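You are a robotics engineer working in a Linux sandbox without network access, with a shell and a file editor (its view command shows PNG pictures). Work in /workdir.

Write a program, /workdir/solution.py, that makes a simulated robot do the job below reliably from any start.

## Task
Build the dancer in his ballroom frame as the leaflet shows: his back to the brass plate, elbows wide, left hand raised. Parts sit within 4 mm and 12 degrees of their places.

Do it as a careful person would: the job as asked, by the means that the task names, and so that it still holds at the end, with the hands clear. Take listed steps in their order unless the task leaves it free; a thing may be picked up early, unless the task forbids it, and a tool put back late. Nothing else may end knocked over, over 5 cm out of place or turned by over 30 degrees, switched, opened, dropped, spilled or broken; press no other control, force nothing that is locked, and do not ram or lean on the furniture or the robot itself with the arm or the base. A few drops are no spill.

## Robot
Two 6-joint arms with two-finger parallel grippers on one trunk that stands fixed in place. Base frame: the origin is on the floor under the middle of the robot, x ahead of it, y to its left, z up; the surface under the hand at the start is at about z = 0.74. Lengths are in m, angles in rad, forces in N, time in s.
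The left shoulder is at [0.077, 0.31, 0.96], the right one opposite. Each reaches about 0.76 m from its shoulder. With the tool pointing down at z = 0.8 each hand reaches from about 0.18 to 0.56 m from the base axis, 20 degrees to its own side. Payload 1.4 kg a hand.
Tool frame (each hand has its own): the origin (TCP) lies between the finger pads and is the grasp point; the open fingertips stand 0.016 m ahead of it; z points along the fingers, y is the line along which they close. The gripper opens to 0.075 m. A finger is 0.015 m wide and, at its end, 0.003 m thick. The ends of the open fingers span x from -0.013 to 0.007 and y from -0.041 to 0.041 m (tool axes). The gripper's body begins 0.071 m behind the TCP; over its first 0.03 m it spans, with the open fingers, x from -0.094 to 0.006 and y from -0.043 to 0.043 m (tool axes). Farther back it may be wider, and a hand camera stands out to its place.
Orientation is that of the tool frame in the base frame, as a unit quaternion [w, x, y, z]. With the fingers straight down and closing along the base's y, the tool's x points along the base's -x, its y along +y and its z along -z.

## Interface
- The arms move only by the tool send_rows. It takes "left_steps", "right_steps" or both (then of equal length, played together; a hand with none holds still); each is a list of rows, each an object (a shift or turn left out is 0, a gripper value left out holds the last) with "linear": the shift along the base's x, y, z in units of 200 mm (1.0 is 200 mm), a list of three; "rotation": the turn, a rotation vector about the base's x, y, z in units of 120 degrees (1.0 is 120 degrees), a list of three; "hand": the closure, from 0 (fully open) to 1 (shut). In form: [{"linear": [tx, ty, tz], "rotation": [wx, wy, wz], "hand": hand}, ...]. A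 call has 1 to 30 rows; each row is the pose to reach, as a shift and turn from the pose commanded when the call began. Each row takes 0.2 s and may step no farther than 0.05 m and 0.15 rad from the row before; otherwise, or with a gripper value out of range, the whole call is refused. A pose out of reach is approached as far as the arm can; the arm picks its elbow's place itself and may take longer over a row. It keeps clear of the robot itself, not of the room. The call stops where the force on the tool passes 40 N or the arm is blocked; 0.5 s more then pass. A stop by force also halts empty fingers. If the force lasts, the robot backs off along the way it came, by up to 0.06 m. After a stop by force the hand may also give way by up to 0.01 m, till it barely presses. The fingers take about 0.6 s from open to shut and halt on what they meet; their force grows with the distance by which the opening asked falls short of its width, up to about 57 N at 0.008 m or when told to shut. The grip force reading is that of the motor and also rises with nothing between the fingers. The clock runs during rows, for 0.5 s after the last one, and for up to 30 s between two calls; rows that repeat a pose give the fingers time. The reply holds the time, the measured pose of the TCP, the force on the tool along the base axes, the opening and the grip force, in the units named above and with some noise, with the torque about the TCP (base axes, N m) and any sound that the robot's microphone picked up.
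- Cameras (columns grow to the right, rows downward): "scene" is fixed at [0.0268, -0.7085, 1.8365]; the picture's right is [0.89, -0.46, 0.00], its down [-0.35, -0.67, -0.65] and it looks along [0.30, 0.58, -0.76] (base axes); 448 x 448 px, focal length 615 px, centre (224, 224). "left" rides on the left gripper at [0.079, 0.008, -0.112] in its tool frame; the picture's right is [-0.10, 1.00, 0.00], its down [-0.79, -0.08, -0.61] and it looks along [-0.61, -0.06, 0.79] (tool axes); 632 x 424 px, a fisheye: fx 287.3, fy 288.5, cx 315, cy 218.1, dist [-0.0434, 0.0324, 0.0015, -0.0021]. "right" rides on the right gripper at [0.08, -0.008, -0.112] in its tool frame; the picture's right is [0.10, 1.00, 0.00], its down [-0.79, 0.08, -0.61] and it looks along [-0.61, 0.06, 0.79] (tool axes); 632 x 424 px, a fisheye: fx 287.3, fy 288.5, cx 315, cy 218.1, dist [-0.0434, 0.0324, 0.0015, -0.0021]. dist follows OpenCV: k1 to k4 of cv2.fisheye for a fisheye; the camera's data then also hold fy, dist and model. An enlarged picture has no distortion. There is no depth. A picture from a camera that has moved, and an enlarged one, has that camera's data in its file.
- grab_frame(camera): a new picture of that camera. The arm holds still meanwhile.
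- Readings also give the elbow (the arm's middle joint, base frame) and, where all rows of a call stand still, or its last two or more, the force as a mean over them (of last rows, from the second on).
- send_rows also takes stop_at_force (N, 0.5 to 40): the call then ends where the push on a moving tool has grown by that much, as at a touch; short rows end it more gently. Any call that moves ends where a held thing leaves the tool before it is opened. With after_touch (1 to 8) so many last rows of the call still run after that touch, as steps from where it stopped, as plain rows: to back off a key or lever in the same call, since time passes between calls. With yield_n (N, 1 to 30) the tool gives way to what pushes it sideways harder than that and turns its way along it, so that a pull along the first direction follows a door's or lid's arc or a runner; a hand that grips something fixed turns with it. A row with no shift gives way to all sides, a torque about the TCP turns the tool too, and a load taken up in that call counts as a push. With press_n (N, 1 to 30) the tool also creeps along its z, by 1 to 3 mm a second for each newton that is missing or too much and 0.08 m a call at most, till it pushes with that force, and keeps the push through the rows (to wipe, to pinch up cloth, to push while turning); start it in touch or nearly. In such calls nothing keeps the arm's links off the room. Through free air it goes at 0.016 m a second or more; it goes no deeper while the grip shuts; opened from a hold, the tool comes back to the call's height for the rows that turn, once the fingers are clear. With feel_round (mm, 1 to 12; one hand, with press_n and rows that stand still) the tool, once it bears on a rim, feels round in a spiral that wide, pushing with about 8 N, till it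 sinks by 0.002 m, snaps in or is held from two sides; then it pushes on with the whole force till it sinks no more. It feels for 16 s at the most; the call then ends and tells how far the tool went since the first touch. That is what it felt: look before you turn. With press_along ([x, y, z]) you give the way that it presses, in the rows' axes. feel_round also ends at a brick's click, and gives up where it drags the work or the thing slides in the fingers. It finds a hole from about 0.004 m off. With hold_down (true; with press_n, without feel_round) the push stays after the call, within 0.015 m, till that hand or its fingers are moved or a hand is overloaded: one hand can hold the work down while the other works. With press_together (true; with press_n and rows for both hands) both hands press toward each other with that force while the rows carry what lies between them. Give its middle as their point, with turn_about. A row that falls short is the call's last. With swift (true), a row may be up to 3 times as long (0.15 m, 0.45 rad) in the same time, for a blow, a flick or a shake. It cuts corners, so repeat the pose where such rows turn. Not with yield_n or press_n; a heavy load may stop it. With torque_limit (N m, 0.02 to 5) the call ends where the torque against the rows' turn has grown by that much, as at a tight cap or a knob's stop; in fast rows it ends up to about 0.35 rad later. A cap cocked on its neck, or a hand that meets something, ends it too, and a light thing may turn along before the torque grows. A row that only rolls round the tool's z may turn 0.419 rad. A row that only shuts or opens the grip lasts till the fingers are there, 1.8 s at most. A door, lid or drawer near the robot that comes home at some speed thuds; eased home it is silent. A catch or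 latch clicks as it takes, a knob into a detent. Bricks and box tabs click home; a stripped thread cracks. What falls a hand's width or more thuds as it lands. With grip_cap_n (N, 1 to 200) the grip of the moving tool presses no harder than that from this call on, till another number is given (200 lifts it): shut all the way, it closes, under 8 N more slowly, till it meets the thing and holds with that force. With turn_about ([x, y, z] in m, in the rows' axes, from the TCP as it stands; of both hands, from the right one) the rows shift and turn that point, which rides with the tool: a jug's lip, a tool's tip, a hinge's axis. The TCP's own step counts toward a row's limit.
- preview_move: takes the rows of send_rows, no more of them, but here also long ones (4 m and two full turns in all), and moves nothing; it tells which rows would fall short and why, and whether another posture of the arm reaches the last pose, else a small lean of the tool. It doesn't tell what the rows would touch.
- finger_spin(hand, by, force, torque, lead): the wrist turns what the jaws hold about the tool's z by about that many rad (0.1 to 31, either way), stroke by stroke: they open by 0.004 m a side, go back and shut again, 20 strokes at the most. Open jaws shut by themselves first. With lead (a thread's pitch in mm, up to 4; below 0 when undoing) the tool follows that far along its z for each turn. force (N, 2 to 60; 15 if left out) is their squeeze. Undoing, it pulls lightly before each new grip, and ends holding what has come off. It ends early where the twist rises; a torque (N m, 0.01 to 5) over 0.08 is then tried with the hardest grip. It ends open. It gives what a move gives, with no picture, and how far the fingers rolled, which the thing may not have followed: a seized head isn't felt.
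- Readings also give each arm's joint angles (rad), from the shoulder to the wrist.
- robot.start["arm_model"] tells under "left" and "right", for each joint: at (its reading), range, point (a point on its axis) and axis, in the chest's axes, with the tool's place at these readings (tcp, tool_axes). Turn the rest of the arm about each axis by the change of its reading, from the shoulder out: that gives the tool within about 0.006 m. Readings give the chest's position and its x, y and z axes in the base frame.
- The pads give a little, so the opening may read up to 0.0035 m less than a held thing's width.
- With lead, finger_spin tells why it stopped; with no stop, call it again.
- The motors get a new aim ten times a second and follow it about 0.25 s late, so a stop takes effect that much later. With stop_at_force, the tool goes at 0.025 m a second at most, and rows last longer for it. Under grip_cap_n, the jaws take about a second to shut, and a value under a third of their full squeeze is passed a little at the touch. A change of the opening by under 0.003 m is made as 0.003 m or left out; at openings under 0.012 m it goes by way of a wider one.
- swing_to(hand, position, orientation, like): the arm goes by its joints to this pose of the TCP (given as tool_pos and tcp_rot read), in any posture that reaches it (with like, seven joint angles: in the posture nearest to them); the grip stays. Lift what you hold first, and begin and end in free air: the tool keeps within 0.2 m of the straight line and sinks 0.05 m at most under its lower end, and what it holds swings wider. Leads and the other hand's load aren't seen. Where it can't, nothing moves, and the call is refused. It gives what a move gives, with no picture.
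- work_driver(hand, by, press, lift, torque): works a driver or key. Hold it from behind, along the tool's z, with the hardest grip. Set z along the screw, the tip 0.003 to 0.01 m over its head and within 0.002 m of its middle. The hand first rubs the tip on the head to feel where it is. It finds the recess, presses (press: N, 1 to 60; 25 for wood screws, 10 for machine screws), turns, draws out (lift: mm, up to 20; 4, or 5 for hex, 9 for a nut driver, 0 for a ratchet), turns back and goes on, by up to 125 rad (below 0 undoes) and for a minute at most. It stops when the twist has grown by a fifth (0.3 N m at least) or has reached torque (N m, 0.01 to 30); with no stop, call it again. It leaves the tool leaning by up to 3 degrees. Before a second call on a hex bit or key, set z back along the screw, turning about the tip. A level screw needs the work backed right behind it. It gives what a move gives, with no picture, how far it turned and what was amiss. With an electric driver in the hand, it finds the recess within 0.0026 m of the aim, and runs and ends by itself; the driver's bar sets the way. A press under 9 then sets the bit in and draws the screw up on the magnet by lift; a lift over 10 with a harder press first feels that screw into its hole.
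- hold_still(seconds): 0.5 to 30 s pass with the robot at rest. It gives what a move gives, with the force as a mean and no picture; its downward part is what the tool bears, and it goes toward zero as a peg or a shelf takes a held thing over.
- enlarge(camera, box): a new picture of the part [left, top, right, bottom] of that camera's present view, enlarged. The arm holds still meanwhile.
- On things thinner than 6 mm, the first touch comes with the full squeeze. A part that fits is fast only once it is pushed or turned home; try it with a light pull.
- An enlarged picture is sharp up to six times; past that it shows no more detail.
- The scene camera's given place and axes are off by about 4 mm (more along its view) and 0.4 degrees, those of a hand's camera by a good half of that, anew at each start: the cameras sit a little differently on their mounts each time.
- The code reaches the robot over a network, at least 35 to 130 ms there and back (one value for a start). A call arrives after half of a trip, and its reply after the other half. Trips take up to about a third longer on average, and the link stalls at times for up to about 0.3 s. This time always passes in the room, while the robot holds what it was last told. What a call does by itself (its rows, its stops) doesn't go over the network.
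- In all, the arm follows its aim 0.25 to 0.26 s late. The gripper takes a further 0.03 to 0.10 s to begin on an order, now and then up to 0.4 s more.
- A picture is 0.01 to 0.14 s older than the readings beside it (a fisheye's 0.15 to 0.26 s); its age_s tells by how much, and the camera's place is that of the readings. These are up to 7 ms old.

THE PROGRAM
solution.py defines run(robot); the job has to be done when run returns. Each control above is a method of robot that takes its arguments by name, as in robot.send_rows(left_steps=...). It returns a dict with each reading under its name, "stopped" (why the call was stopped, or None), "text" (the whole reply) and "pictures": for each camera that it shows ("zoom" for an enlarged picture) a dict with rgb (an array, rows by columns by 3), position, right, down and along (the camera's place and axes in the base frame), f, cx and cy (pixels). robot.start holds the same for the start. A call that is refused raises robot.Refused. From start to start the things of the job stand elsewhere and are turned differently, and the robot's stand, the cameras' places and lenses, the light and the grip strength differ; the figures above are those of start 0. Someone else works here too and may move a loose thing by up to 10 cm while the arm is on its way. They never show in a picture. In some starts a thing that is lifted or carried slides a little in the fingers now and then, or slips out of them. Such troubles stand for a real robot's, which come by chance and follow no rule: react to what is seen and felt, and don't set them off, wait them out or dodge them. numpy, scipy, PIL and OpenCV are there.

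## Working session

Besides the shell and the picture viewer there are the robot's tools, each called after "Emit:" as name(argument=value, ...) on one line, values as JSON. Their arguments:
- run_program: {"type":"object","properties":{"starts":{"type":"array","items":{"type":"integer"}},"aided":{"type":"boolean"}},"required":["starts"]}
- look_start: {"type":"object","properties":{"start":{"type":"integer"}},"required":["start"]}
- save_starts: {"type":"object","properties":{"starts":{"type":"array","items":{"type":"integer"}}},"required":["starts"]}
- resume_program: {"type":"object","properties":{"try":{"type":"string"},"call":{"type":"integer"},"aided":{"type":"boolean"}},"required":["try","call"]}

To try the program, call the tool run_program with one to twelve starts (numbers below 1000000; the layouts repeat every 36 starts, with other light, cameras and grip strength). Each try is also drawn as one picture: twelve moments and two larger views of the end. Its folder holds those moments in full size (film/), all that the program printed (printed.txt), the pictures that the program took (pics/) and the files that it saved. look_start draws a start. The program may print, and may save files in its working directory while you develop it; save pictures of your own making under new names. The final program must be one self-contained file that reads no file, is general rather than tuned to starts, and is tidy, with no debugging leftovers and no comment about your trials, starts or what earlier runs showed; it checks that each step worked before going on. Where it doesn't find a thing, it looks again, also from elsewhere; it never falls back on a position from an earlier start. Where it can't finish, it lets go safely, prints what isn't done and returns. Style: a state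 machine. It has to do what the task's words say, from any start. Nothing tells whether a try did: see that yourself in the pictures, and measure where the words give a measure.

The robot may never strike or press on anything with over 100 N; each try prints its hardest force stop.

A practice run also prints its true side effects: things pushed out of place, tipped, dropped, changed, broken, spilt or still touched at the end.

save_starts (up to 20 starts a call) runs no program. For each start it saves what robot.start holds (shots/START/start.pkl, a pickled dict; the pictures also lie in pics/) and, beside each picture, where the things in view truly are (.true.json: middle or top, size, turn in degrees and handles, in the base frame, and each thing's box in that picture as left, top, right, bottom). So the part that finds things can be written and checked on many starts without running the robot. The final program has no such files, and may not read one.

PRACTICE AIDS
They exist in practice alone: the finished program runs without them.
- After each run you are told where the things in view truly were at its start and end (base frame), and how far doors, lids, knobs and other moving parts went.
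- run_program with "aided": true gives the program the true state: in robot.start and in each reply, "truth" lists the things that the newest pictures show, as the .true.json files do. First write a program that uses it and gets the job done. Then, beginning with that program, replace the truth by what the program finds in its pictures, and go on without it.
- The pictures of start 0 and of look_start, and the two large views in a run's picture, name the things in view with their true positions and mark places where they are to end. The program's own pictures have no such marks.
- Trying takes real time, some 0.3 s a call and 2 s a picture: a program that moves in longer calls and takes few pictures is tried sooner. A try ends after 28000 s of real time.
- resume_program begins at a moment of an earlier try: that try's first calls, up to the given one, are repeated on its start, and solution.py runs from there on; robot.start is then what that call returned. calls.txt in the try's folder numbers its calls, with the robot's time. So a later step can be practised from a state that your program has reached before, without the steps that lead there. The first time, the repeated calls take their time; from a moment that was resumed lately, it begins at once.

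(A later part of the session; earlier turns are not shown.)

```bash
cd /workdir/dev; cat a_geom.py b_shape.py d_parts.py
```

```text
import functools
import time

import cv2
import numpy as np
from scipy import ndimage
from scipy.linalg import block_diag
from scipy.sparse import csr_matrix
from scipy.sparse.csgraph import dijkstra
from scipy.spatial import ConvexHull, cKDTree
from scipy.spatial.transform import Rotation

cv2.setNumThreads(1)
MM = 0.001
DEG = np.pi / 180
EX, EY, EZ = np.eye(3)


# ---------------------------------------------------------------- poses (4 x 4 matrices)

def unit(v):
    v = np.asarray(v, float)
    return v / (np.linalg.norm(v, axis=-1, keepdims=True) + 1e-12)


def cross(a, b):
    a, b = np.asarray(a), np.asarray(b)
    return a[..., [1, 2, 0]] * b[..., [2, 0, 1]] - a[..., [2, 0, 1]] * b[..., [1, 2, 0]]


def turn(vector):
    """Rotation matrices of rotation vectors."""
    vector = np.asarray(vector, float)
    if vector.ndim == 1:
        return cv2.Rodrigues(vector)[0]
    return Rotation.from_rotvec(vector).as_matrix()


def turn_vector(matrix):
    return Rotation.from_matrix(matrix).as_rotvec()


def pose(rotation=None, position=(0, 0, 0)):
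    rotation = np.eye(3) if rotation is None else np.asarray(rotation, float)
    position = np.asarray(position, float)
    out = np.zeros(np.broadcast_shapes(rotation.shape[:-2], position.shape[:-1]) + (4, 4))
    out[..., :3, :3] = rotation
    out[..., :3, 3] = position
    out[..., 3, 3] = 1
    return out


def inverse(T):
    back = np.swapaxes(T[..., :3, :3], -1, -2)
    return pose(back, -(back @ T[..., :3, 3:])[..., 0])


def apply(T, points):
    points = np.asarray(points, float)
    if T.ndim == 2:
        return points @ T[:3, :3].T + T[:3, 3]
    return points @ np.swapaxes(T[..., :3, :3], -1, -2) + T[..., None, :3, 3]


def shifted(T, offset):
    out = T.copy()
    out[..., :3, 3] += offset
    return out


def gap(A, B):
    """Distance and angle between two poses."""
    cosine = (np.einsum('...ij,...ij->...', A[..., :3, :3], B[..., :3, :3]) - 1) / 2
    return np.linalg.norm(A[..., :3, 3] - B[..., :3, 3], axis=-1), np.arccos(np.clip(cosine, -1, 1))


def between(A, B, share):
    """Poses that share of the way from A to B."""
    share = np.asarray(share, float)[..., None]
    return pose(turn(turn_vector(B[:3, :3] @ A[:3, :3].T) * share) @ A[:3, :3], A[:3, 3] + (B[:3, 3] - A[:3, 3]) * share)


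def grid(*axes):
    """All combinations of the values, one array for each axis."""
    return [values.ravel() for values in np.meshgrid(*axes, indexing='ij')]


def frame(z, x_hint):
    """Rotation with the given z axis and an x axis as near to the hint as can be."""
    z = unit(z)
    y = unit(cross(z, x_hint))
    return np.stack([cross(y, z), y, np.broadcast_to(z, y.shape)], -1)


def about(axis, angle):
    """Rotation matrices about a coordinate axis (0, 1 or 2) for an array of angles."""
    angle = np.asarray(angle, float)
    out = np.zeros(angle.shape + (3, 3))
    i, j = (axis + 1) % 3, (axis + 2) % 3
    out[..., axis, axis] = 1
    out[..., i, i] = out[..., j, j] = np.cos(angle)
    out[..., j, i] = np.sin(angle)
    out[..., i, j] = -np.sin(angle)
    return out


# ---------------------------------------------------------------- arm kinematics
# Joints: base, shoulder, elbow, wrist pitch, wrist yaw, roll. At zero the upper arm stands up
# and the forearm and the tool point ahead.

BASE = {'left': np.array([0.06, 0.3, 0.96]), 'right': np.array([0.06, -0.3, 0.96])}
JOINT_AXES = (2, 1, 1, 1, 2, 0)
JOINT_OFFSETS = np.array([[0, 0, 0], [0.02, 0, 0], [0, 0, 0.264], [0.245, 0, 0.06], [0.074, 0, 0], [0, 0, 0]])
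FLANGE_TO_TOOL = pose([[0, 0, 1], [0, 1, 0], [-1, 0, 0]], [0.1663, 0, -0.044])
JOINT_LOW = np.array([-2.2, -1.536, -1.536, -1.536, -1.536, -2.059])
JOINT_HIGH = np.array([2.2, 2.059, 1.483, 1.536, 1.536, 2.059])


def links(side, q):
    """Poses of the six links and of the tool for joint angles of shape (..., 6)."""
    q = np.asarray(q, float)
    T = pose(position=BASE[side])
    out = []
    for j in range(6):
        T = T @ pose(about(JOINT_AXES[j], q[..., j]), JOINT_OFFSETS[j])
        out.append(T)
    return out + [T @ FLANGE_TO_TOOL]


def forward(side, q):
    return links(side, q)[-1]


def solve_joints(side, T):
    """Joint angles for tool poses; the elbow is stretched where a pose is out of reach."""
    flange = T @ inverse(FLANGE_TO_TOOL)
    wrist = flange[..., :3, 3] - BASE[side]
    base = np.arctan2(wrist[..., 1], wrist[..., 0])
    R = about(2, -base) @ flange[..., :3, :3]
    pitch = np.arctan2(-R[..., 2, 0], R[..., 0, 0])
    pitch = np.where(pitch < -2, pitch + 2 * np.pi, pitch)
    yaw = np.arcsin(np.clip(R[..., 1, 0], -1, 1))
    roll = np.arctan2(-R[..., 1, 2], R[..., 1, 1])
    r = np.hypot(wrist[..., 0], wrist[..., 1]) - 0.02 - 0.074 * np.cos(pitch)
    z = wrist[..., 2] + 0.074 * np.sin(pitch)
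    upper, fore = 0.264, np.hypot(0.245, 0.06)
    cosine = (r * r + z * z - upper ** 2 - fore ** 2) / (2 * upper * fore)
    bend = np.arccos(np.clip(cosine, -1, 1))
    shoulder = np.arctan2(r, z) - np.arctan2(fore * np.sin(bend), upper + fore * np.cos(bend))
    elbow = bend - np.arctan2(0.245, 0.06)
    return np.stack([base, shoulder, elbow, pitch - shoulder - elbow, yaw, roll], -1)


def slack(q):
    """How far (rad) joint angles keep from the joints' limits and from a stretched elbow."""
    stretch = (q[..., 2] + np.arctan2(0.245, 0.06) - 0.3) / 2
    return np.minimum(np.minimum(q - JOINT_LOW, JOINT_HIGH - q).min(-1), stretch)


def jacobian(side, q, point):
    """Motion (shift, then turn) of a point that rides on the hand, for each joint."""
    frames = links(side, q)
    axes = np.array([frames[j][:3, JOINT_AXES[j]] for j in range(6)])
    origins = np.array([frames[j][:3, 3] for j in range(6)])
    return np.vstack([cross(axes, point - origins).T, axes.T])
from a_geom import *


# ---------------------------------------------------------------- solid shapes

GREY, BLACK, WHITE, WOOD, RED, GREEN, BROWN, STEEL, BRASS, PAPER, BLUE = range(11)
OUTLINE, CREASE, HOLE, PRINT = range(4)


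class Piece:
    """A convex body whose skin is stretched over rings of points (mm)."""

    def __init__(self, rings, colour, seen=True, solid=True):
        rings = np.asarray(rings, float) * MM
        middles = rings.mean(1)
        if cross(rings[0, 0] - middles[0], rings[0, 1] - middles[0]) @ (middles[-1] - middles[0]) < 0:
            rings = rings[:, ::-1]
        self.rings, self.colour, self.seen, self.solid = rings, colour, seen, solid
        after = np.roll(rings, -1, 1)
        walls = unit(cross(after[1:] - rings[:-1], rings[1:] - after[:-1]) * 1e6)
        caps = unit(cross(rings - middles[:, None], after - middles[:, None]).sum(1) * 1e6)
        faces = np.concatenate([np.broadcast_to(-caps[0], walls[:1].shape), walls,
                                np.broadcast_to(caps[-1], walls[:1].shape)])
        self.edges = np.concatenate([np.stack([rings, after, faces[:-1], faces[1:]], 2),
                                     np.stack([rings[:-1], rings[1:], np.roll(walls, 1, 1), walls], 2)]).reshape(-1, 4, 3)
        self.points = rings.reshape(-1, 3)
        planes = ConvexHull(self.points).equations
        self.planes = planes[np.unique(np.round(planes * [30, 30, 30, 3000]), axis=0, return_index=True)[1]]
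        self.middle = (self.points.min(0) + self.points.max(0)) / 2
        self.radius = np.linalg.norm(self.points - self.middle, axis=1).max()

    def depth(self, points):
        """How far points lie outside the piece (negative inside)."""
        return (points @ self.planes[:, :3].T + self.planes[:, 3]).max(-1)

    def hides(self, points, eye):
        """Whether the piece lies between each point and the eye."""
        room = -(points @ self.planes[:, :3].T + self.planes[:, 3] + 0.35 * MM)
        rate = (eye - points) @ self.planes[:, :3].T
        with np.errstate(divide='ignore', invalid='ignore'):
            t = room / rate
        return np.where(rate < 0, t, 0).max(1).clip(0) < np.where(rate >= 0, t, 1).min(1).clip(max=1)

    def skin(self, spacing):
        """Points spread over the surface, with their normals."""
        rings = np.concatenate([self.rings[:1] * 0 + self.rings[0].mean(0), self.rings,
                                self.rings[:1] * 0 + self.rings[-1].mean(0)])
        after = np.roll(rings, -1, 1)
        corners = np.stack([rings[:-1], after[:-1], after[1:], rings[1:]], 2).reshape(-1, 4, 3)
        triangles = np.concatenate([corners[:, :3], corners[:, [0, 2, 3]]])
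        normals = cross(triangles[:, 1] - triangles[:, 0], triangles[:, 2] - triangles[:, 0])
        area = np.cumsum(np.linalg.norm(normals, axis=1) / 2)
        count = int(area[-1] / spacing ** 2) + 4
        k = np.arange(count) + 0.5
        pick = np.searchsorted(area, k / count * area[-1])
        u, v = np.sqrt(k * 0.7548777 % 1), k * 0.5698403 % 1
        weights = np.stack([1 - u, u * (1 - v), u * v], 1)
        return np.einsum('ni,nij->nj', weights, triangles[pick]), unit(normals[pick] * 1e9)


class Mark:
    """A closed line (mm) on a flat face: the rim of a hole, or the border of a print."""

    def __init__(self, corners, normal, kind=HOLE, colour=BLACK):
        corners = np.asarray(corners, float) * MM
        after = np.roll(corners, -1, 0)
        outward = cross(after - corners, normal)
        outward = unit(outward * np.sign(np.sum(outward * (corners - corners.mean(0)), 1))[:, None])
        self.edges = np.stack([corners, after, outward, np.broadcast_to(normal, corners.shape)], 1)
        self.kind, self.colour = kind, colour


class Shape:
    """A rigid thing made of pieces and marks."""

    def __init__(self, *items):
        self.pieces = [item for item in items if isinstance(item, Piece) and item.solid]
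        drawn = [item for item in items if isinstance(item, Mark) or item.seen]
        self.edges = np.concatenate([item.edges for item in drawn])
        self.colours = np.concatenate([np.full(len(item.edges), item.colour) for item in drawn])
        self.kinds = np.concatenate([np.full(len(item.edges), getattr(item, 'kind', OUTLINE)) for item in drawn])
        self.sharp = np.sum(self.edges[:, 2] * self.edges[:, 3], 1) < np.cos(50 * DEG)
        self.points = np.concatenate([piece.points for piece in self.pieces])
        self.hull = self.points[ConvexHull(self.points).vertices]
        self.middle, self.half = (self.points.min(0) + self.points.max(0)) / 2, np.ptp(self.points, axis=0) / 2
        self.radius = np.linalg.norm(self.points - self.middle, axis=1).max()
        self.balls = np.array([[*piece.middle, piece.radius] for piece in self.pieces])
        self.skins, self.field, self.bundles = {}, None, None

    def depth(self, points):
        return np.min([piece.depth(points) for piece in self.pieces], 0)

    def distance(self, points):
        """Like depth, but read from a grid that ends 30 mm around the shape."""
        if self.field is None:
            cell = max(self.radius / 50, 1.3 * MM)
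            low, high = self.points.min(0) - 30 * MM, self.points.max(0) + 30 * MM
            axes = [np.arange(a, b + cell, cell, np.float32) for a, b in zip(low, high)]
            layers = np.stack(np.meshgrid(*axes, indexing='ij'), -1)
            self.field = cell, low, np.array([self.depth(layer) for layer in layers], np.float32)
        cell, low, values = self.field
        index = ((points - low) / cell + 0.5).astype(np.int32)
        flat = np.ravel_multi_index(np.moveaxis(index, -1, 0), values.shape, 'clip')
        return values.ravel()[flat]

    def hides(self, points, eye):
        rays = unit(points - eye)
        to_balls = self.balls[:, :3] - eye
        along = rays @ to_balls.T
        near = (np.sum(to_balls ** 2, 1) - along ** 2 < self.balls[:, 3] ** 2) \
            & (along - self.balls[:, 3] < np.linalg.norm(points - eye, axis=1)[:, None])
        hidden = np.zeros(len(points), bool)
        for k in np.flatnonzero(near.any(0)):
            test = near[:, k] & ~hidden
            if test.any():
                hidden[test] = self.pieces[k].hides(points[test], eye)
        return hidden

    def skin(self, spacing):
        """Points, normals and colours of the outer surface."""
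        if spacing not in self.skins:
            found = [(*piece.skin(spacing), piece.colour) for piece in self.pieces]
            points, normals = (np.concatenate([f[i] for f in found]) for i in (0, 1))
            colours = np.concatenate([np.full(len(f[0]), f[2]) for f in found])
            outer = self.depth(points + normals * 0.6 * MM) > 0
            self.skins[spacing] = points[outer], normals[outer], colours[outer]
        return self.skins[spacing]

    def cloud(self):
        """Points on the faces and along the edges, in bundles of 24 neighbours."""
        if self.bundles is None:
            spacing = float(np.clip(self.radius / 16, 2.5 * MM, 12 * MM))
            points = [self.skin(spacing)[0], self.points]
            for piece in self.pieces:
                for a, b, first, second in piece.edges:
                    if first @ second < 0.7:
                        points.append(np.linspace(a, b, int(np.linalg.norm(b - a) / spacing * 2) + 2)[1:-1])
            points = np.concatenate(points)
            points = points[np.unique(np.round(points / spacing * 2), axis=0, return_index=True)[1]]
            self.bundles = np.array(bundled(points, 24), np.float32)
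        return self.bundles

    def lines(self, eye, spacing):
        """The edges that show from the eye: edge numbers, shares along them, and kinds."""
        a, b, first, second = self.edges.transpose(1, 0, 2)
        view = unit(eye - (a + b) / 2)
        f, s = np.sum(first * view, 1), np.sum(second * view, 1)
        body = self.kinds == OUTLINE
        outline = body & (f * s < 0)
        chosen = np.flatnonzero(outline | (body & self.sharp & (f > 0.1) & (s > 0.1)) | (~body & (s > 0.25)))
        lengths = np.linalg.norm(cross(b[chosen] - a[chosen], view[chosen]), axis=1) \
            * np.where(self.kinds[chosen] == HOLE, 2, 1)
        ends = np.cumsum(lengths)
        at = np.arange(spacing / 2, ends[-1] if len(ends) else 0, spacing)
        k = np.searchsorted(ends, at)
        index = chosen[k]
        kinds = np.where(body[index] & ~outline[index], CREASE, self.kinds[index])
        return index, 1 - (ends[k] - at) / lengths[k], kinds

    def contour(self, eye, spacing):
        """Visible edge points with their tangents, outward directions across the view, kinds and colours."""
        index, share, kinds = self.lines(eye, spacing)
        a, b, first, second = self.edges[index].transpose(1, 0, 2)
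        points = a + (b - a) * share[:, None]
        view = unit(points - eye)
        across = unit(cross(view, b - a) * 1e3)
        outward = np.where((kinds <= CREASE)[:, None], first + second, first)
        across *= np.where(np.sum(across * outward, 1) < 0, -1, 1)[:, None]
        keep = ~self.hides(points + across * (kinds == OUTLINE)[:, None] * 0.4 * MM, eye)
        found = dict(points=points, along=cross(across, view), across=across, kinds=kinds,
                     colours=self.colours[index], index=index, share=share)
        return {name: values[keep] for name, values in found.items()}


def bundled(points, size):
    if len(points) <= size:
        return [np.resize(points, (size, 3))]
    order = np.argsort(points[:, np.ptp(points, axis=0).argmax()])
    cut = max(round(len(points) / 2 / size), 1) * size
    return bundled(points[order[:cut]], size) + bundled(points[order[cut:]], size)


def oval(a, b, power=2.0, count=24):
    t = np.arange(count) * 2 * np.pi / count
    c, s = np.cos(t), np.sin(t)
    return np.stack([a * np.sign(c) * np.abs(c) ** (2 / power), b * np.sign(s) * np.abs(s) ** (2 / power)], 1)


def square(a, b=None, angle=0):
    corners = np.array([[1, 1], [-1, 1], [-1, -1], [1, -1]]) * [a, a if b is None else b]
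    return corners @ about(2, angle * DEG)[:2, :2].T


def ring(outline, level, at=(0, 0), axis=2):
    """An outline set across a coordinate axis."""
    return np.insert(np.asarray(outline, float) + at, axis, level, axis=1)


def loft(colour, sections, power=2.0, at=(0, 0), axis=2, count=24):
    """A body with oval sections (level, half width, half depth[, shift, shift])."""
    return Piece([ring(oval(s[1], s[2], power, count) + (s[3:5] if len(s) > 3 else 0), s[0], at, axis)
                  for s in sections], colour)


def lathe(colour, sections, at=(0, 0), axis=2, count=24):
    return loft(colour, [(level, radius, radius) for level, radius in sections], 2.0, at, axis, count)


def block(colour, x, y, z, seen=True):
    outline = square((x[1] - x[0]) / 2, (y[1] - y[0]) / 2) + [np.mean(x), np.mean(y)]
    return Piece([ring(outline, level) for level in z], colour, seen)


def peg(at, low, high, angle=0, half=3.0, colour=STEEL, tip=(1.4, 2.2)):
    return Piece([ring(square(h, angle=angle), level, at)
                  for level, h in ((low, half), (high - tip[1], half), (high, half - tip[0]))], colour)


def hole(at, level, facing, angle=0, half=3.05):
    return Mark(ring(square(half, angle=angle), level, at), facing * EZ)


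def stick(colour, start, end, radii, count=12):
    axes = frame(np.subtract(end, start), [0.3, 0.5, 0.1])
    return Piece([ring(oval(r, r, 2, count), 0) @ axes.T + p for p, r in zip((start, end), radii)], colour)


def hollowed(rings, colour):
    """The pieces of a body that isn't convex along its length."""
    return [Piece(rings, colour, solid=False)] + [Piece(rings[k:k + 2], colour, seen=False) for k in range(len(rings) - 1)]


def rounded(corners, radius):
    """A convex polygon, given anticlockwise, grown by a radius."""
    corners = np.asarray(corners, float)
    sides = np.roll(corners, -1, 0) - corners
    after = np.arctan2(-sides[:, 0], sides[:, 1])
    before = np.roll(after, 1)
    angles = before[:, None] + ((after - before) % (2 * np.pi))[:, None] * np.linspace(0, 1, 4)
    return (corners[:, None] + radius * np.stack([np.cos(angles), np.sin(angles)], -1)).reshape(-1, 2)
from c_vision import *


# ---------------------------------------------------------------- the kit (mm)
# A part's origin is the lower mouth of its hole, and z runs up the hole.

def disc(x, low):
    return lathe(WOOD, [(low, 8.55), (low + 2.2, 9.7), (low + 6.7, 9.7), (low + 8.9, 8.55)], (x, 0), count=20)


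def bore(height, angle=0, half=3.05):
    return hole((0, 0), height, 1, angle, half), hole((0, 0), 0, -1, angle, half)


def scapula(side):
    outline = rounded([(-21, 4.85), (-17.4, -27.3), (6.7, -2.3), (6.75, 4.85)], 3) * [side, 1]
    return Shape(Piece([ring(outline, y, axis=1) for y in (-26.3, -22.5)], RED),
                 block(RED, (-9.7, 9.7), (-22.5, 9.55), (0, 7.8)), *bore(7.8, 15 * side))


def bow_tie(side):
    outline = np.array([(0.5, 58.3), (7.8, 55.1), (7.8, 63.5), (0.5, 60.3)]) * [side, 1]
    return Piece([ring(outline, y, axis=1) for y in (13.3, 15.8)], BLACK)


SHAPES = {
    'shoe': Shape(
        loft(BLACK, [(0, 10.2, 25.6, 0, 12.85), (5, 10.5, 25.6, 0, 12.85), (9, 10.25, 25.1, 0, 12.7),
                     (14, 9, 14.1, 0, 2.15)], 2.6, count=28), *bore(14)),
    'shin': Shape(lathe(GREY, [(0, 7.9), (17, 9.05), (32, 10.3), (45, 10.4), (58, 9.05)], count=20), *bore(58)),
    'thigh': Shape(lathe(GREY, [(0, 9.65), (18, 11.9), (32, 12.75), (46, 13.45), (59, 12.6)], count=20), *bore(59)),
    'pelvis': Shape(
        loft(GREY, [(0, 28.3, 14.7), (6, 31, 18), (14, 31.2, 18.55), (22, 29.1, 18.1), (30, 24.55, 16.1)], 2.64, count=28),
        peg((0, 0), 30, 74, half=4), hole((-16.65, 0), 0, -1), hole((16.65, 0), 0, -1)),
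    'waist ring': Shape(
        loft(WHITE, [(0, 23.9, 15.9), (1.5, 24.5, 16.55), (9.5, 24.5, 16.55), (11, 23.9, 15.9)], 2.35, count=28),
        *bore(11, half=4.05)),
    'chest': Shape(
        loft(WHITE, [(0, 24.35, 16.3), (12, 30.65, 18.85), (26, 36.9, 20.5), (36, 40, 20), (42, 40.7, 18.05)], 2.7, count=28),
        loft(WHITE, [(42, 19.1, 17.6), (55, 19.1, 15.9), (63, 17.7, 13.35), (67.8, 11.4, 9.8)], 2.7),
        bow_tie(-1), bow_tie(1), block(BLACK, (-1, 1), (-21, -19), (17, 38)), peg((0, 0), 67.8, 93.8),
        peg((-30.7, 0), 42, 65.9, -15), peg((30.7, 0), 42, 65.9, 15), hole((0, 0), 0, -1, half=4.05)),
    'left scapula': scapula(-1),
    'right scapula': scapula(1),
    'upper arm': Shape(
        lathe(WHITE, [(0, 8.05), (4, 10.65), (9, 10.95), (14, 10.65), (18, 8.05)], count=20),
        loft(WHITE, [(6.3, 9, 8.9, 0, 9), (18, 10.75, 9, 0, 9), (27.8, 10.2, 9, 0, 9)], 2.75, axis=0, count=20),
        loft(WOOD, [(27.8, 9.5, 9, 0, 9), (44.85, 8, 8.9, 0, 9)], 2.75, axis=0, count=20),
        block(WOOD, (44.85, 48.5), (-5.9, 5.9), (1, 8.4)), disc(55.5, 0), peg((55.5, 0), 8.9, 17.3), *bore(18)),
    'raised forearm': Shape(
        loft(WOOD, [(0, 8.5, 8.5), (4, 9.6, 9.6), (16, 9.5, 9.5, 2.2, 0), (33, 8.7, 8.7, 6.4, 0),
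                    (50, 7.05, 7.05, 11.4, 0)], count=20), peg((11.4, 0), 50, 58.9), hole((0, 0), 0, -1)),
    'level forearm': Shape(
        disc(0, 0), block(WOOD, (7, 10.7), (-5.85, 5.85), (0.5, 8.4)),
        loft(WOOD, [(10.7, 7.8, 8.85), (20, 8.6, 8.85), (30, 8.15, 8.85), (36.9, 6.7, 8.85)], 2.9, axis=0, count=20),
        block(WOOD, (36.9, 40.4), (-5.85, 5.85), (-8.4, -0.5)), disc(47.45, -8.9), peg((47.45, 0), 0, 8.4), *bore(8.9)),
    'raised hand': Shape(
        loft(WOOD, [(0, 7.05, 7.05), (8, 7.1, 8.9), (17, 5.6, 10), (28, 4, 9.45), (37, 2.6, 5.35)], count=20),
        stick(WOOD, (0, -5.6, 11.3), (0, -14.4, 21), (3.2, 2.55)), hole((0, 0), 0, -1)),
    'level hand': Shape(
        disc(0, 0), block(WOOD, (7, 11.7), (-5.9, 5.9), (0.5, 8)),
        loft(WOOD, [(10.7, 5.2, 7.5, 0, 1.6), (19, 4.95, 9.9, 0, 1.6), (27, 4.4, 9.7, 0, 1.6), (34, 3.6, 8.7, 0, 1.6),
                    (39.9, 2.65, 5.2, 0, 1.6)], axis=0, count=16),
        stick(WOOD, (15.5, 0, 7), (25, 0, 13.6), (3.4, 2.7)), *bore(8.9)),
    'neck ring': Shape(lathe(WOOD, [(0, 8.5), (11.1, 7.6)], count=20), *bore(11.1)),
    'head': Shape(
        loft(WOOD, [(0, 7, 8, 0, 0.8), (6, 11.25, 13.2, 0, 0.8), (14, 14.2, 16.5), (22, 15.15, 17.5, 0, -0.6),
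                    (27, 15.35, 17.65, 0, -0.6)], count=20),
        loft(BLACK, [(27, 15.4, 17.7), (32, 14.7, 16.85), (38.4, 11.05, 13.35), (41.4, 6.7, 8.25), (42.4, 2.5, 3)],
             at=(0, -0.6), count=20),
        loft(BLACK, [(12.3, 10.6, 10.5), (20, 15, 13), (27, 15.5, 12.9)], at=(0, -5.3), count=20),
        stick(WOOD, (0, 17.4, 13), (0, 15, 21), (2.4, 1.5), 8), hole((0, 0), 0, -1)),
}

PLINTH = Shape(
    Piece([ring(square(80 - inset, 62.5 - inset), z)
           for z, inset in ((0, 1.8), (0.6, 0.5), (1.8, 0), (14.2, 0), (15.5, 0.5), (16, 1.8))], BROWN),
    *[peg((x, -7.5), 16, 164, tip=(1.25, 2.8)) for x in (-16.65, 16.65)],
    Mark(ring(square(50.5, 8.75), 16.8, (0, -49.25)), EZ, PRINT, BRASS))



# ---------------------------------------------------------------- the table (mm, from the point between its two mats)

def stands(side):
    """The wooden stands on a mat, on which the kit is packed."""
    pegs = [(29.6, 39.9, 8), (109.8, 84.9, 8), (109.8, 27.9, 8), (34.9, -54.7, 45.9)]
    pieces = [block(WOOD, (14.4, 43.3), sorted((-63.5 * side, -46.25 * side)), (8, 45.9))]
    if side > 0:
        pegs.append((-42.2, 54.9, 8))
    else:
        pegs.append((-125.2, 74.8, 21.3))
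        pieces += [lathe(WOOD, [(8, 7.9), (21.3, 7.9)], (-125.2, -74.8), count=16),
                   block(WOOD, (-109.3, -97.3), (-80.8, -68.8), (8, 13.7))]
    return Shape(*pieces, *[peg((x, y * side), z, z + 7, half=2.65, colour=WOOD, tip=(1.3, 2)) for x, y, z in pegs])


TABLE_HEIGHT, MAT_HEIGHT = 0.74, 8 * MM
TABLE_LOW, TABLE_HIGH = np.array([-0.195, -0.61]), np.array([0.604, 0.61])
MAT_HALF, MAT_OFFSET = np.array([0.1445, 0.1046]), 0.26
MAT = Shape(block(GREEN, (-144.5, 144.5), (-104.6, 104.6), (7.9, 8)))
STANDS = [stands(1), stands(-1)]
BASKET = Shape(block(BLUE, (183, 481), (396, 603), (0, 88)), block(WHITE, (220, 450), (420, 580), (88, 135)))
LEAFLET = Shape(Piece([ring([(0, 1), (2, 1), (155, 263), (153, 263)], y, axis=1) for y in (-211.7, 211.7)], PAPER),
                block(PAPER, (2, 190), (-211.7, 211.7), (0, 2), seen=False))


# ---------------------------------------------------------------- the robot (mm; the hand in tool axes)

def finger(side, tip):
    """One finger, measured from its pad."""
    sections = [(tip, -5.4, 6.4, -0.3, 2.4), (-12.6, -28, 6.6, 0.5, 6.8), (-38, -51.4, 6.4, 2.3, 17.6),
                (-51, -66, 6.5, 3, 22.8), (-63, -92, 7, 4.2, 23.2)]
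    return Shape(*hollowed([[(back, side * inner, z), (front, side * inner, z), (front, side * outer, z),
                             (back, side * outer, z)] for z, back, front, inner, outer in sections], BLACK))


FINGERS = {side: finger(side, 13.4) for side in (1, -1)}
SOLID_FINGERS = {side: finger(side, 15) for side in (1, -1)}
PALM = Shape(block(BLACK, (-94, 6), (-44, 44), (-90, -63)), lathe(BLACK, [(-195, 30), (-90, 30)], (-44, 0), count=12),
             block(BLACK, (-94, -66), (-17, 17), (-114, -90)),
             block(BLACK, (-20, 76), (-11, 11), (-132, -116)), block(BLACK, (72, 104), (-21, 21), (-138, -104)))
RAILS = Shape(block(BLACK, (-94, 7), (-62, 62), (-92, -62)))
HAND_ROOM = Shape(block(BLACK, (-60, 10), (-55, 55), (-63, 20)))
WIDEST = 0.075
BEAM = Shape(block(BLACK, (-80, 163), (-434, 434), (794, 860)), block(BLACK, (-75, -10), (-30, 30), (860, 1400)))
# Balls that cover an arm: link, centre in the link's axes, radius.
BALLS = [(0, (0, 0, -60), 50), (1, (0, 0, 0), 55), (1, (0, 0, 65), 45), (1, (0, 0, 130), 45), (1, (0, 0, 195), 48),
         (2, (0, 0, 0), 55), (2, (20, 0, 50), 50), (2, (80, 0, 60), 45), (2, (135, 0, 60), 42), (2, (190, 0, 60), 42),
         (3, (0, 0, 0), 45), (3, (74, 0, 65), 45), (3, (35, 0, 40), 40)]
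```

```bash
cd /workdir/dev; cat c_vision.py e_belief.py f_space.py
```

```text
from b_shape import *


# ---------------------------------------------------------------- pictures

def hidden(points, eye, things):
    """Which points the things (shape and pose) cover from the eye."""
    rays = unit(points - eye)
    covered = np.zeros(len(points), bool)
    for shape, T in things:
        to_middle = apply(T, shape.middle) - eye
        test = ~covered & (to_middle @ to_middle - (rays @ to_middle).clip(0) ** 2 < shape.radius ** 2)
        if test.any():
            back = inverse(T)
            covered[test] = shape.hides(apply(back, points[test]), apply(back, eye))
    return covered


class Picture:
    """One camera picture. Its chain of nodes gives the camera's pose in the room."""

    def __init__(self, data, chain=None):
        self.rgb = np.ascontiguousarray(data['rgb'])
        self.size = np.array(self.rgb.shape[1::-1])
        self.focal = np.array([data['f'], data.get('fy', data['f'])])
        self.centre = np.array([data['cx'], data['cy']]) - 0.5
        self.fisheye = np.array(data['dist']) if data.get('model') == 'fisheye' else None
        axes = np.array([data['right'], data['down'], data['along']]).T
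        self.read = pose(Rotation.from_matrix(axes).as_matrix(), data['position'])
        self.chain = chain or [Node(self.read)]
        self.blockers, self.grey = [], np.zeros(3, np.float32)
        self.open = self.bare = None
        self.axis = self.rays(self.size / 2)
        self.cone = np.arccos(self.rays(self.size * np.array([[0, 0], [0, 1], [1, 0], [1, 1]])) @ self.axis).max()

    @property
    def pose(self):
        return chained(self.chain)

    def freeze(self, anchor):
        """Keeps the camera and the hands where they are now, as seen from a node, whatever the robot does next."""
        back = inverse(anchor.pose)
        self.chain = anchor.chain + [Node(back @ self.pose), Node(np.eye(4), [0.5 * MM, 0.003])]
        self.blockers = [(shape, anchor.chain + [Node(back @ chained(chain))]) for shape, chain in self.blockers]
        return self

    def stretch(self, angle):
        k, sq = self.fisheye, angle ** 2
        return 1 + sq * (k[0] + sq * (k[1] + sq * (k[2] + sq * k[3])))

    def pixels(self, points):
        """Pixels of points given in the camera's axes."""
        flat, depth = points[..., :2], points[..., 2:]
        if self.fisheye is None:
            return flat / np.maximum(depth, 1e-4) * self.focal + self.centre
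        radius = np.linalg.norm(flat, axis=-1, keepdims=True) + 1e-9
        angle = np.minimum(np.arctan2(radius, depth), 1.5)
        return flat / radius * angle * self.stretch(angle) * self.focal + self.centre

    def rays(self, pixels):
        """Directions of pixels in the camera's axes."""
        flat = (pixels - self.centre) / self.focal
        radius = np.linalg.norm(flat, axis=-1, keepdims=True) + 1e-9
        angle = np.arctan(radius) if self.fisheye is None else radius / self.stretch(radius / self.stretch(radius))
        return np.concatenate([flat / radius * np.sin(angle), np.cos(angle)], -1)

    def project(self, points):
        return self.pixels(apply(inverse(self.pose), points))

    def contains(self, pixels, border=2):
        inside = ((pixels > border) & (pixels < self.size - 1 - border)).all(-1)
        if self.fisheye is not None:
            inside &= np.linalg.norm(pixels - self.centre, axis=-1) < 300
        return inside

    def may_show(self, shape, T):
        middle = apply(inverse(self.pose) @ T, shape.middle)
        distance = np.linalg.norm(middle)
        return distance < shape.radius or np.arccos(middle @ self.axis / distance) < self.cone + np.arcsin(shape.radius / distance)

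    def scale(self, points):
        """Pixels per metre at points given in the camera's axes."""
        return self.focal[0] / (points[..., 2].clip(0.02) if self.fisheye is None else np.linalg.norm(points, axis=-1))

    @functools.lru_cache(maxsize=6)
    def levels(self):
        """Log brightness and two log colour ratios, in full size and halved up to four times."""
        logs = np.log(cv2.GaussianBlur(self.rgb.astype(np.float32), (0, 0), 0.7) + 10)
        levels = [cv2.transform(logs, np.array([[1 / 3, 1 / 3, 1 / 3], [1, -1, 0], [0, -1, 1]], np.float32))]
        for _ in range(4):
            levels.append(cv2.pyrDown(levels[-1]))
        return levels

    def sample(self, pixels, level=0):
        places = (pixels.reshape(pixels.shape[0], -1, 2) / 2 ** level).astype(np.float32)
        values = cv2.remap(self.levels()[level], places, None, cv2.INTER_LINEAR, borderMode=cv2.BORDER_REPLICATE)
        return values.reshape(pixels.shape[:-1] + (3,)) - self.grey

    def hidden(self, points, things=()):
        """Which points are covered by the hands or by the things."""
        return hidden(points, self.pose[:3, 3], list(things) + [(shape, chained(chain)) for shape, chain in self.blockers])

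    def explain(self, things, height):
        """Notes which pixels are left open by the hands and by the things, and gives where they meet a level."""
        camera = self.pose
        column, row = np.meshgrid(*[np.arange(1.5, n, 4) for n in self.size])
        rays = self.rays(np.stack([column, row], -1)) @ camera[:3, :3].T
        points = camera[:3, 3] + rays * ((height - camera[2, 3]) / rays[..., 2:].clip(max=-0.05))
        covered = self.hidden(points.reshape(-1, 3), things).reshape(row.shape)
        self.open = ndimage.binary_erosion((rays[..., 2] < -0.05) & ~covered, border_value=1)
        return points

    def open_at(self, pixels):
        column, row = np.moveaxis((pixels.clip(0, self.size - 5) / 4).astype(int), -1, 0)
        return self.contains(pixels) & self.open[row, column]


# Each paint against the table's grey: log brightness and the two log colour ratios, then how widely they scatter.
PAINTS = np.array([[-0.1, 0, 0.04, 0.45, 0.09, 0.09], [-0.8, 0, 0.01, 0.5, 0.1, 0.1], [0.55, 0, 0, 0.4, 0.09, 0.09],
                   [0.1, 0.2, -0.31, 0.6, 0.09, 0.12], [-0.15, 0.9, -0.08, 0.6, 0.25, 0.15], [-0.27, -0.34, -0.04, 0.4, 0.13, 0.12],
                   [-0.28, 0.3, -0.13, 0.45, 0.11, 0.1], [0, 0, 0, 1.5, 0.2, 0.25], [0.1, 0.2, -0.7, 0.6, 0.15, 0.25],
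                   [0.5, 0.03, -0.05, 0.28, 0.1, 0.1], [0.1, -0.22, 0.22, 0.6, 0.15, 0.15]], np.float32)


def looks_like(values, colours, leeway=(1, 1, 1)):
    """How well sampled values match the paints, from 0 to 1."""
    paint = PAINTS[colours]
    away = ((values - paint[..., :3]) / (paint[..., 3:] * np.float32(leeway))) ** 2
    return 1 / (1 + (away.sum(-1) / 2) ** 2)


# ---------------------------------------------------------------- fitting shapes to pictures

class Node:
    """A pose. With a spread (m and rad, own axes, or a covariance) a fit may move it from where it is expected."""

    def __init__(self, T, spread=None):
        self.T = T.copy()
        self.expect(spread)

    def expect(self, spread, T=None):
        self.prior = (self.T if T is None else T).copy()
        self.weight = None
        if spread is not None:
            spread = np.asarray(spread, float)
            self.weight = np.linalg.inv(spread) if spread.ndim == 2 else np.diag(np.repeat(spread, 6 // len(spread)) ** -2.)
        return self

    def offset(self):
        return twist(inverse(self.prior) @ self.T)


def twist(T):
    return np.concatenate([T[:3, 3], cv2.Rodrigues(T[:3, :3])[0][:, 0]])


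def untwist(vector):
    return pose(turn(vector[3:]), vector[:3])


def chained(chain):
    T = chain[0].T
    for node in chain[1:]:
        T = T @ node.T
    return T


class Trace:
    """The edges that a picture shows near the contour of one shape."""
    STEPS = 14

    def __init__(self, picture, shape, chain, others, reach, count):
        self.picture, self.shape, self.chain = picture, shape, chain
        T = chained(chain)
        seen = inverse(picture.pose) @ T
        extent = min(shape.radius, np.linalg.norm(apply(seen, shape.middle)) * picture.cone * 0.8)
        self.spacing = max(0.6 * MM, 8 * extent / count)
        found = shape.contour(inverse(seen)[:3, 3], self.spacing)
        points = apply(seen, found['points'])
        keep = picture.contains(picture.pixels(points), 4) & (points[:, 2] > 0.02)
        if keep.any():
            clear = found['points'][keep] + found['across'][keep] * 0.5 * MM
            keep[keep] = ~picture.hidden(apply(T, clear), others)
        self.found = found = {name: values[keep] for name, values in found.items()}
        self.count = int(keep.sum())
        if self.count:
            self.search(points[keep], found['along'] @ seen[:3, :3].T, found['across'] @ seen[:3, :3].T, reach)

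    def search(self, points, along, across, reach):
        """Keeps the three best edges across each contour point, as planes through the camera."""
        picture, kinds = self.picture, self.found['kinds']
        scale = picture.scale(points)
        self.pixel = 1 / np.median(scale)
        self.step = step = max(reach / (self.STEPS - 3), 0.7 * self.pixel)
        level = int(np.clip(np.log2(step / self.pixel) + 0.3, 0, 4))
        base = picture.pixels(points)
        per_across = picture.pixels(points + across * step) - base
        per_along = picture.pixels(points + along * max(step, 1.5 * self.pixel)) - base
        places = base[:, None, None] + np.arange(-self.STEPS, self.STEPS + 1)[:, None, None] * per_across[:, None, None] \
            + np.arange(-2, 3)[:, None] * per_along[:, None, None] * 0.8
        samples = picture.sample(places, level)
        values = samples.mean(2)
        slope = (values[:, 2:] - values[:, :-2]) * [1, 1.3, 1.3]
        strength = np.linalg.norm(slope, axis=-1)
        left, middle, right = strength[:, :-2], strength[:, 1:-1], strength[:, 2:]
        sharp = (middle - 0.6 * ndimage.minimum_filter1d(middle, 7, axis=1)).clip(0)
        floor = 0.02 + 1.5 * np.percentile(strength, 35)
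        worth = sharp ** 2 / (sharp ** 2 + floor ** 2) * (1 + sharp.clip(max=1)) * (middle >= left) * (middle > right)
        inner = looks_like(values[:, :-4], self.found['colours'][:, None], (3, 1.5, 1.5))
        brighter = slope[:, 1:-1, 0] > 0
        worth *= np.where((kinds == HOLE)[:, None], 0.15 + 0.85 * brighter, 0.15 + 0.85 * inner)
        worth *= picture.contains(places[:, 2:-2, 2])
        best = np.argsort(-worth, 1)[:, :3]
        left, middle, right, self.worth = (np.take_along_axis(v, best, 1) for v in (left, middle, right, worth))
        fine = ((left - right) / np.minimum(2 * (left - 2 * middle + right), -1e-9)).clip(-0.5, 0.5)
        offsets = (best - self.STEPS + 2 + fine) * step
        self.planes = unit(cross(points[:, None] + across[:, None] * offsets[..., None], along[:, None]))
        self.planes *= np.sign(np.sum(self.planes * across[:, None], -1))[..., None]

    def match(self, width):
        """Contour points in the room, the normals of their edges' planes, their misses, and their weights."""
        camera = self.picture.pose
        points = apply(chained(self.chain), self.found['points'])
        planes = self.planes @ camera[:3, :3].T
        misses = np.einsum('nkj,nj->nk', planes, points - camera[:3, 3])
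        chance = self.worth * np.exp(-0.5 * (misses / width) ** 2)
        weights = chance / (chance.sum(1, keepdims=True) + 0.12)
        total = weights.sum(1) + 1e-9
        return points, np.einsum('nk,nkj->nj', weights, planes) / total[:, None], (weights * misses).sum(1) / total, total

    def support(self):
        """For each contour point, how surely an edge lies right on it."""
        if not self.count:
            return np.zeros(0)
        misses = np.einsum('nkj,nj->nk', self.planes, apply(inverse(self.picture.pose) @ chained(self.chain), self.found['points']))
        return (self.worth.clip(max=1) ** 1.5 * np.exp(-0.5 * (misses / (0.4 * MM + 0.6 * self.pixel)) ** 2)).max(1)


def ladder(reach, finest=1.3 * MM):
    """Search distances from coarse to fine."""
    return np.geomspace(reach, finest, max(int(np.log2(reach / finest) + 1.7), 2))


class Fit:
    """Moves the free nodes until the shapes' contours lie on the pictures' edges.

    views: for each picture, the things (shape, chain) to fit and the things that only hide them.
    tied: further free nodes, and the inverse of their joint covariance.
    """

    def __init__(self, views, reaches, count=160, tied=((), np.zeros((0, 0)))):
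        chains = [chain for picture, things, _ in views for chain in [picture.chain] + [c for _, c in things]]
        own = {id(node): node for chain in chains for node in chain if node.weight is not None}
        self.nodes = list(tied[0]) + list(own.values())
        self.slot = {id(node): slice(6 * k, 6 * k + 6) for k, node in enumerate(self.nodes)}
        self.H = self.weight = block_diag(tied[1], *[node.weight for node in own.values()])
        for reach in reaches:
            self.traces = []
            for picture, things, blockers in views:
                placed = [(shape, chained(chain)) for shape, chain in list(things) + list(blockers)]
                self.traces += [Trace(picture, shape, chain, placed[:k] + placed[k + 1:], reach, count)
                                for k, (shape, chain) in enumerate(things)]
            for share in (0.6, 0.45, 0.33, 0.25) if self.nodes else ():
                self.step(reach * share)

    def offsets(self):
        return np.concatenate([node.offset() for node in self.nodes])

    def levers(self, trace, points, normals):
        """How each free node moves a trace's points along the normals, as seen from its camera."""
        rows = np.zeros((len(points), len(self.weight)))
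        for sign, chain in ((1, trace.chain), (-1, trace.picture.chain)):
            T = np.eye(4)
            for node in chain:
                T = T @ node.T
                if id(node) in self.slot:
                    shift, arm = normals @ T[:3, :3], (points - T[:3, 3]) @ T[:3, :3]
                    rows[:, self.slot[id(node)]] += sign * np.hstack([shift, cross(arm, shift)])
        return rows

    def equations(self, width):
        H, g = self.weight.copy(), self.weight @ self.offsets()
        for trace in self.traces:
            if trace.count:
                spread = max(width, 0.8 * trace.step)
                points, normals, misses, weights = trace.match(spread)
                rows = self.levers(trace, points, normals)
                weights = weights * min(1, 30 / trace.count) / ((0.35 * MM) ** 2 + spread ** 2)
                H += rows.T @ (rows * weights[:, None])
                g += rows.T @ (weights * misses)
        return H, g

    def step(self, width):
        self.H, g = self.equations(width)
        change = -np.linalg.solve(self.H, g)
        for node in self.nodes:
            node.T = node.T @ untwist(change[self.slot[id(node)]])

    def undo(self):
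        for node in self.nodes:
            node.T = node.prior

    def covariance(self, node):
        s = self.slot[id(node)]
        return np.linalg.inv(self.H)[s, s]

    def support(self, node=None):
        """The share of the contour (of the thing that ends in this node) that lies on edges, and its point count."""
        found = [t.support() for t in self.traces if node is None or t.chain[-1] is node]
        found = np.concatenate(found) if found else []
        return (float(np.mean(found)) if len(found) else 0.0), len(found)
from d_parts import *


# ---------------------------------------------------------------- what the robot believes

class Estimate(Node):
    """A pose whose uncertainty the belief keeps, in the room or on a carrier (table, plinth or hand)."""
    carrier = None

    @property
    def chain(self):
        return (self.carrier.chain if self.carrier else []) + [self]

    @property
    def pose(self):
        return chained(self.chain)

    def sensitivity(self):
        return np.eye(6)

    def correct(self, change):
        self.T = self.T @ untwist(change)


class Hand(Estimate):
    """Where a tool truly is. It differs from the reading by an offset and a sag in each joint, by a fixed twist,
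    by a small twist that holds only near the present posture, and by a twist of the arm's base."""
    SPREAD = np.array([.012, .02, .02, .045, .045, .045] + [.05] * 5 + [.004] * 6 + [.001] * 3 + [.004] * 3
                      + [.007, .004, .004, .008, .02, .001])
    LOCAL = slice(17, 23)

    def __init__(self, side):
        super().__init__(np.eye(4))
        self.side, self.errors, self.q = side, np.zeros(len(self.SPREAD)), np.zeros(6)

    def loads(self, q):
        """The lever (m) with which the weight of the arm bends each joint."""
        frames = links(self.side, q)
        weight_at = (frames[6] @ [-0.04, 0, -0.12, 1])[..., :3]
        return np.stack([np.sum(cross(EZ, weight_at - frames[j][..., :3, 3]) * frames[j][..., :3, JOINT_AXES[j]], -1)
                         for j in range(6)], -1)

    def bend(self, q):
        return self.errors[:6] + np.append(0, self.errors[6:11]) * self.loads(q)

    def tip(self):
        return untwist(self.errors[11:17] + self.errors[self.LOCAL])

    def stand(self):
        base = pose(position=BASE[self.side])
        return base @ untwist(self.errors[23:]) @ inverse(base)

    def true(self, q):
        return self.stand() @ forward(self.side, q + self.bend(q)) @ self.tip()

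    def joints(self, T, rough=False):
        """The joint readings at which the tool truly has these poses."""
        q = solve_joints(self.side, inverse(self.stand()) @ T @ inverse(self.tip()))
        if rough:
            return q - self.bend(self.q)
        return q - self.bend(q - self.bend(q - self.bend(q)))

    def sensitivity(self):
        back = np.kron(np.eye(2), self.T[:3, :3].T)
        by_joint = back @ jacobian(self.side, self.q + self.bend(self.q), self.T[:3, 3])
        by_base = np.eye(6)
        by_base[:3, 3:] = cross(np.eye(3), self.T[:3, 3] - BASE[self.side]).T
        return np.hstack([by_joint, (by_joint * self.loads(self.q))[:, 1:], np.eye(6), np.eye(6), back @ by_base])

    def correct(self, change):
        self.errors += change
        self.T = self.true(self.q)


class Thing(Estimate):
    """A rigid thing."""

    def __init__(self, kind, shape, T, carrier=None):
        super().__init__(T)
        self.kind, self.shape, self.carrier = kind, shape, carrier

    @property
    def middle(self):
        return apply(self.pose, self.shape.middle)

    def put(self, T, carrier):
        """Sets the thing's pose in the room, and lets it ride on a carrier from now on."""
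        self.T, self.carrier = inverse(carrier.pose) @ T, carrier

    def scatter(self, shift, lift, tilt, yaw):
        """The covariance, in own axes, of a play that is given in the room's axes about the thing's middle."""
        back = self.pose[:3, :3].T
        carry = np.block([[back, cross(np.eye(3), self.shape.middle) @ back], [np.zeros((3, 3)), back]])
        return carry * np.square([shift, shift, lift, tilt, tilt, yaw]) @ carry.T


class Belief:
    """A Kalman filter over both hands, both camera mounts and all things."""

    def __init__(self):
        self.slots, self.P = {}, np.zeros((0, 0))

    def restart(self, estimate, covariance):
        """Makes an estimate independent of all others."""
        if estimate not in self.slots:
            self.slots[estimate] = slice(len(self.P), len(self.P) + len(covariance))
            self.P = block_diag(self.P, covariance)
        s = self.slots[estimate]
        self.P[s] = self.P[:, s] = 0
        self.P[s, s] = covariance

    def loosen(self, estimate, covariance):
        s = self.slots[estimate]
        self.P[s, s] += covariance

    def forget(self, estimate):
        s = self.slots.pop(estimate)
        size = s.stop - s.start
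        self.P = np.delete(np.delete(self.P, s, 0), s, 1)
        self.slots = {e: t if t.start < s.start else slice(t.start - size, t.stop - size) for e, t in self.slots.items()}

    def moved(self, hand, q):
        """Takes a new joint reading; the farther the arm went, the less of its local error stays."""
        keep = np.exp(-np.abs(q - hand.q).max() / 1.2)
        s = np.arange(len(self.P))[self.slots[hand]][Hand.LOCAL]
        self.P[s] *= keep
        self.P[:, s] *= keep
        self.P[s, s] += (1 - keep ** 2) * Hand.SPREAD[Hand.LOCAL] ** 2
        hand.errors[Hand.LOCAL] *= keep
        hand.q = q
        hand.T = hand.true(q)

    def relate(self, views):
        """The estimates that the views depend on, and how their poses follow the filter's state."""
        chains = [chain for picture, things, _ in views for chain in [picture.chain] + [c for _, c in things]]
        nodes = list(dict.fromkeys(node for chain in chains for node in chain if node in self.slots))
        A = np.zeros((6 * len(nodes), len(self.P)))
        for k, node in enumerate(nodes):
            A[6 * k:6 * k + 6, self.slots[node]] = node.sensitivity()
            node.expect(None)
        return nodes, A

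    def propose(self, views, reach, count=160, nudges=()):
        """Fits the views. The fit has to be accepted or undone before anything else is done."""
        nodes, A = self.relate(views)
        weight = np.linalg.inv(A @ self.P @ A.T + np.eye(len(A)) * 1e-10)
        for node, T in nudges:
            node.T = T
        fit = Fit(views, ladder(reach), count, (nodes, weight))
        fit.A = A
        return fit

    def accept(self, fit):
        n = len(fit.A)
        gain = self.P @ fit.A.T @ fit.weight[:n, :n]
        change = gain @ fit.offsets()[:n]
        self.P -= gain @ (np.linalg.inv(fit.weight[:n, :n]) - np.linalg.inv(fit.H)[:n, :n]) @ gain.T
        self.P = (self.P + self.P.T) / 2
        fit.undo()
        for estimate, s in self.slots.items():
            estimate.correct(change[s])
from e_belief import *


# ---------------------------------------------------------------- free space

FAR = 25 * MM
BALL_LINKS = np.array([ball[0] for ball in BALLS])
BALL_CENTRES = np.array([[*np.multiply(ball[1], MM), 1] for ball in BALLS])
BALL_RADII = np.array([ball[2] for ball in BALLS]) * MM


def ball_centres(side, q):
    frames = np.stack(links(side, q), -3)
    return np.einsum('...kij,kj->...ki', frames[..., BALL_LINKS, :3, :], BALL_CENTRES)


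def jaw(side, opening):
    """The pose of a finger in its tool's axes."""
    return pose(position=np.multiply.outer(side * np.asarray(opening) / 2, EY))


class Space:
    """The table top and a set of obstacles (shape and pose), and how far a hand keeps from them."""

    def __init__(self, obstacles, mats=None, balls=None):
        self.mats, self.balls = mats, balls
        self.bundles = np.concatenate([apply(T, shape.cloud()) for shape, T in obstacles]).astype(np.float32)
        self.centres = (self.bundles.min(1) + self.bundles.max(1)) / 2
        self.radii = np.linalg.norm(self.bundles - self.centres[:, None], axis=-1).max(1)
        self.tree = None

    def off_mats(self, points):
        """How far points lie beside the nearer mat (negative over it)."""
        return np.minimum(*[(np.abs((points[..., :2] - T[:2, 3]) @ T[:2, :2]) - MAT_HALF).max(-1) for T in self.mats])

    def ground(self, points, border=2 * MM):
        """The height of the table or mat under points."""
        return TABLE_HEIGHT + MAT_HEIGHT * (self.off_mats(points) < border)

    def above(self, shape, poses):
        """How high a shape keeps above the table and the mats."""
        points = apply(poses, shape.hull)
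        return (points[..., 2] - self.ground(points)).min(-1)

    def apart(self, shape, poses, limit=FAR):
        """The distance between a shape, in each of its poses, and the obstacles."""
        out = np.full(len(poses), limit)
        for first in range(0, len(poses), 100):
            back = inverse(poses[first:first + 100]).astype(np.float32)
            outside = (np.abs(apply(back, self.centres) - shape.middle) - shape.half).max(-1)
            which, bundle = np.nonzero(outside < self.radii + limit)
            if len(which):
                local = self.bundles[bundle] @ back[which, :3, :3].transpose(0, 2, 1) + back[which, None, :3, 3]
                np.minimum.at(out, first + which, shape.distance(local).min(1))
        return out

    def clear(self, shape, poses, limit=FAR):
        apart = self.apart(shape, poses, limit)
        return apart if self.mats is None else np.minimum(apart, self.above(shape, poses))

    def hand_clear(self, tools, opening, limit=FAR):
        """The clearance of a hand. Its body has to keep farther off than its fingers, which may come close to the table."""
        jaws = [(SOLID_FINGERS[side], tools @ jaw(side, opening)) for side in (1, -1)]
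        out = np.full(len(tools), limit)
        if self.mats is not None:
            out = np.min([out, self.above(PALM, tools) - 4 * MM] + [self.above(*finger) + 1.5 * MM for finger in jaws], 0)
        for shape, poses, margin in [(*finger, 0) for finger in jaws] + [(PALM, tools, 4 * MM)]:
            k = out > -5 * MM
            out[k] = np.minimum(out[k], self.apart(shape, poses[k], limit + margin) - margin)
        return out

    def arm_clear(self, side, tools):
        """The clearance of the arm's links from the room, and of links and hand from the other arm's links."""
        self.tree = self.tree or cKDTree(self.bundles.reshape(-1, 3)[::2])
        balls = ball_centres(side, solve_joints(side, tools))
        centres, radii = balls[:, 3:], BALL_RADII[3:]
        apart = np.minimum(self.tree.query(centres, distance_upper_bound=0.1)[0], centres[..., 2] - TABLE_HEIGHT - MAT_HEIGHT)
        out = (apart - radii).min(1) - 8 * MM
        if self.balls is not None:
            links_apart = np.linalg.norm(centres[:, :, None] - self.balls, axis=-1) - radii[:, None] - BALL_RADII
            local = apply(inverse(tools), self.balls)
            hand_apart = np.minimum(PALM.depth(local), HAND_ROOM.depth(local)) - BALL_RADII
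            out = np.minimum(out, np.minimum(links_apart.min((1, 2)), hand_apart.min(1)) - 15 * MM)
        own = apply(inverse(tools), balls[:, :5])
        return np.minimum(out, (np.minimum(PALM.depth(own), HAND_ROOM.depth(own)) - BALL_RADII[:5]).min(1))
```

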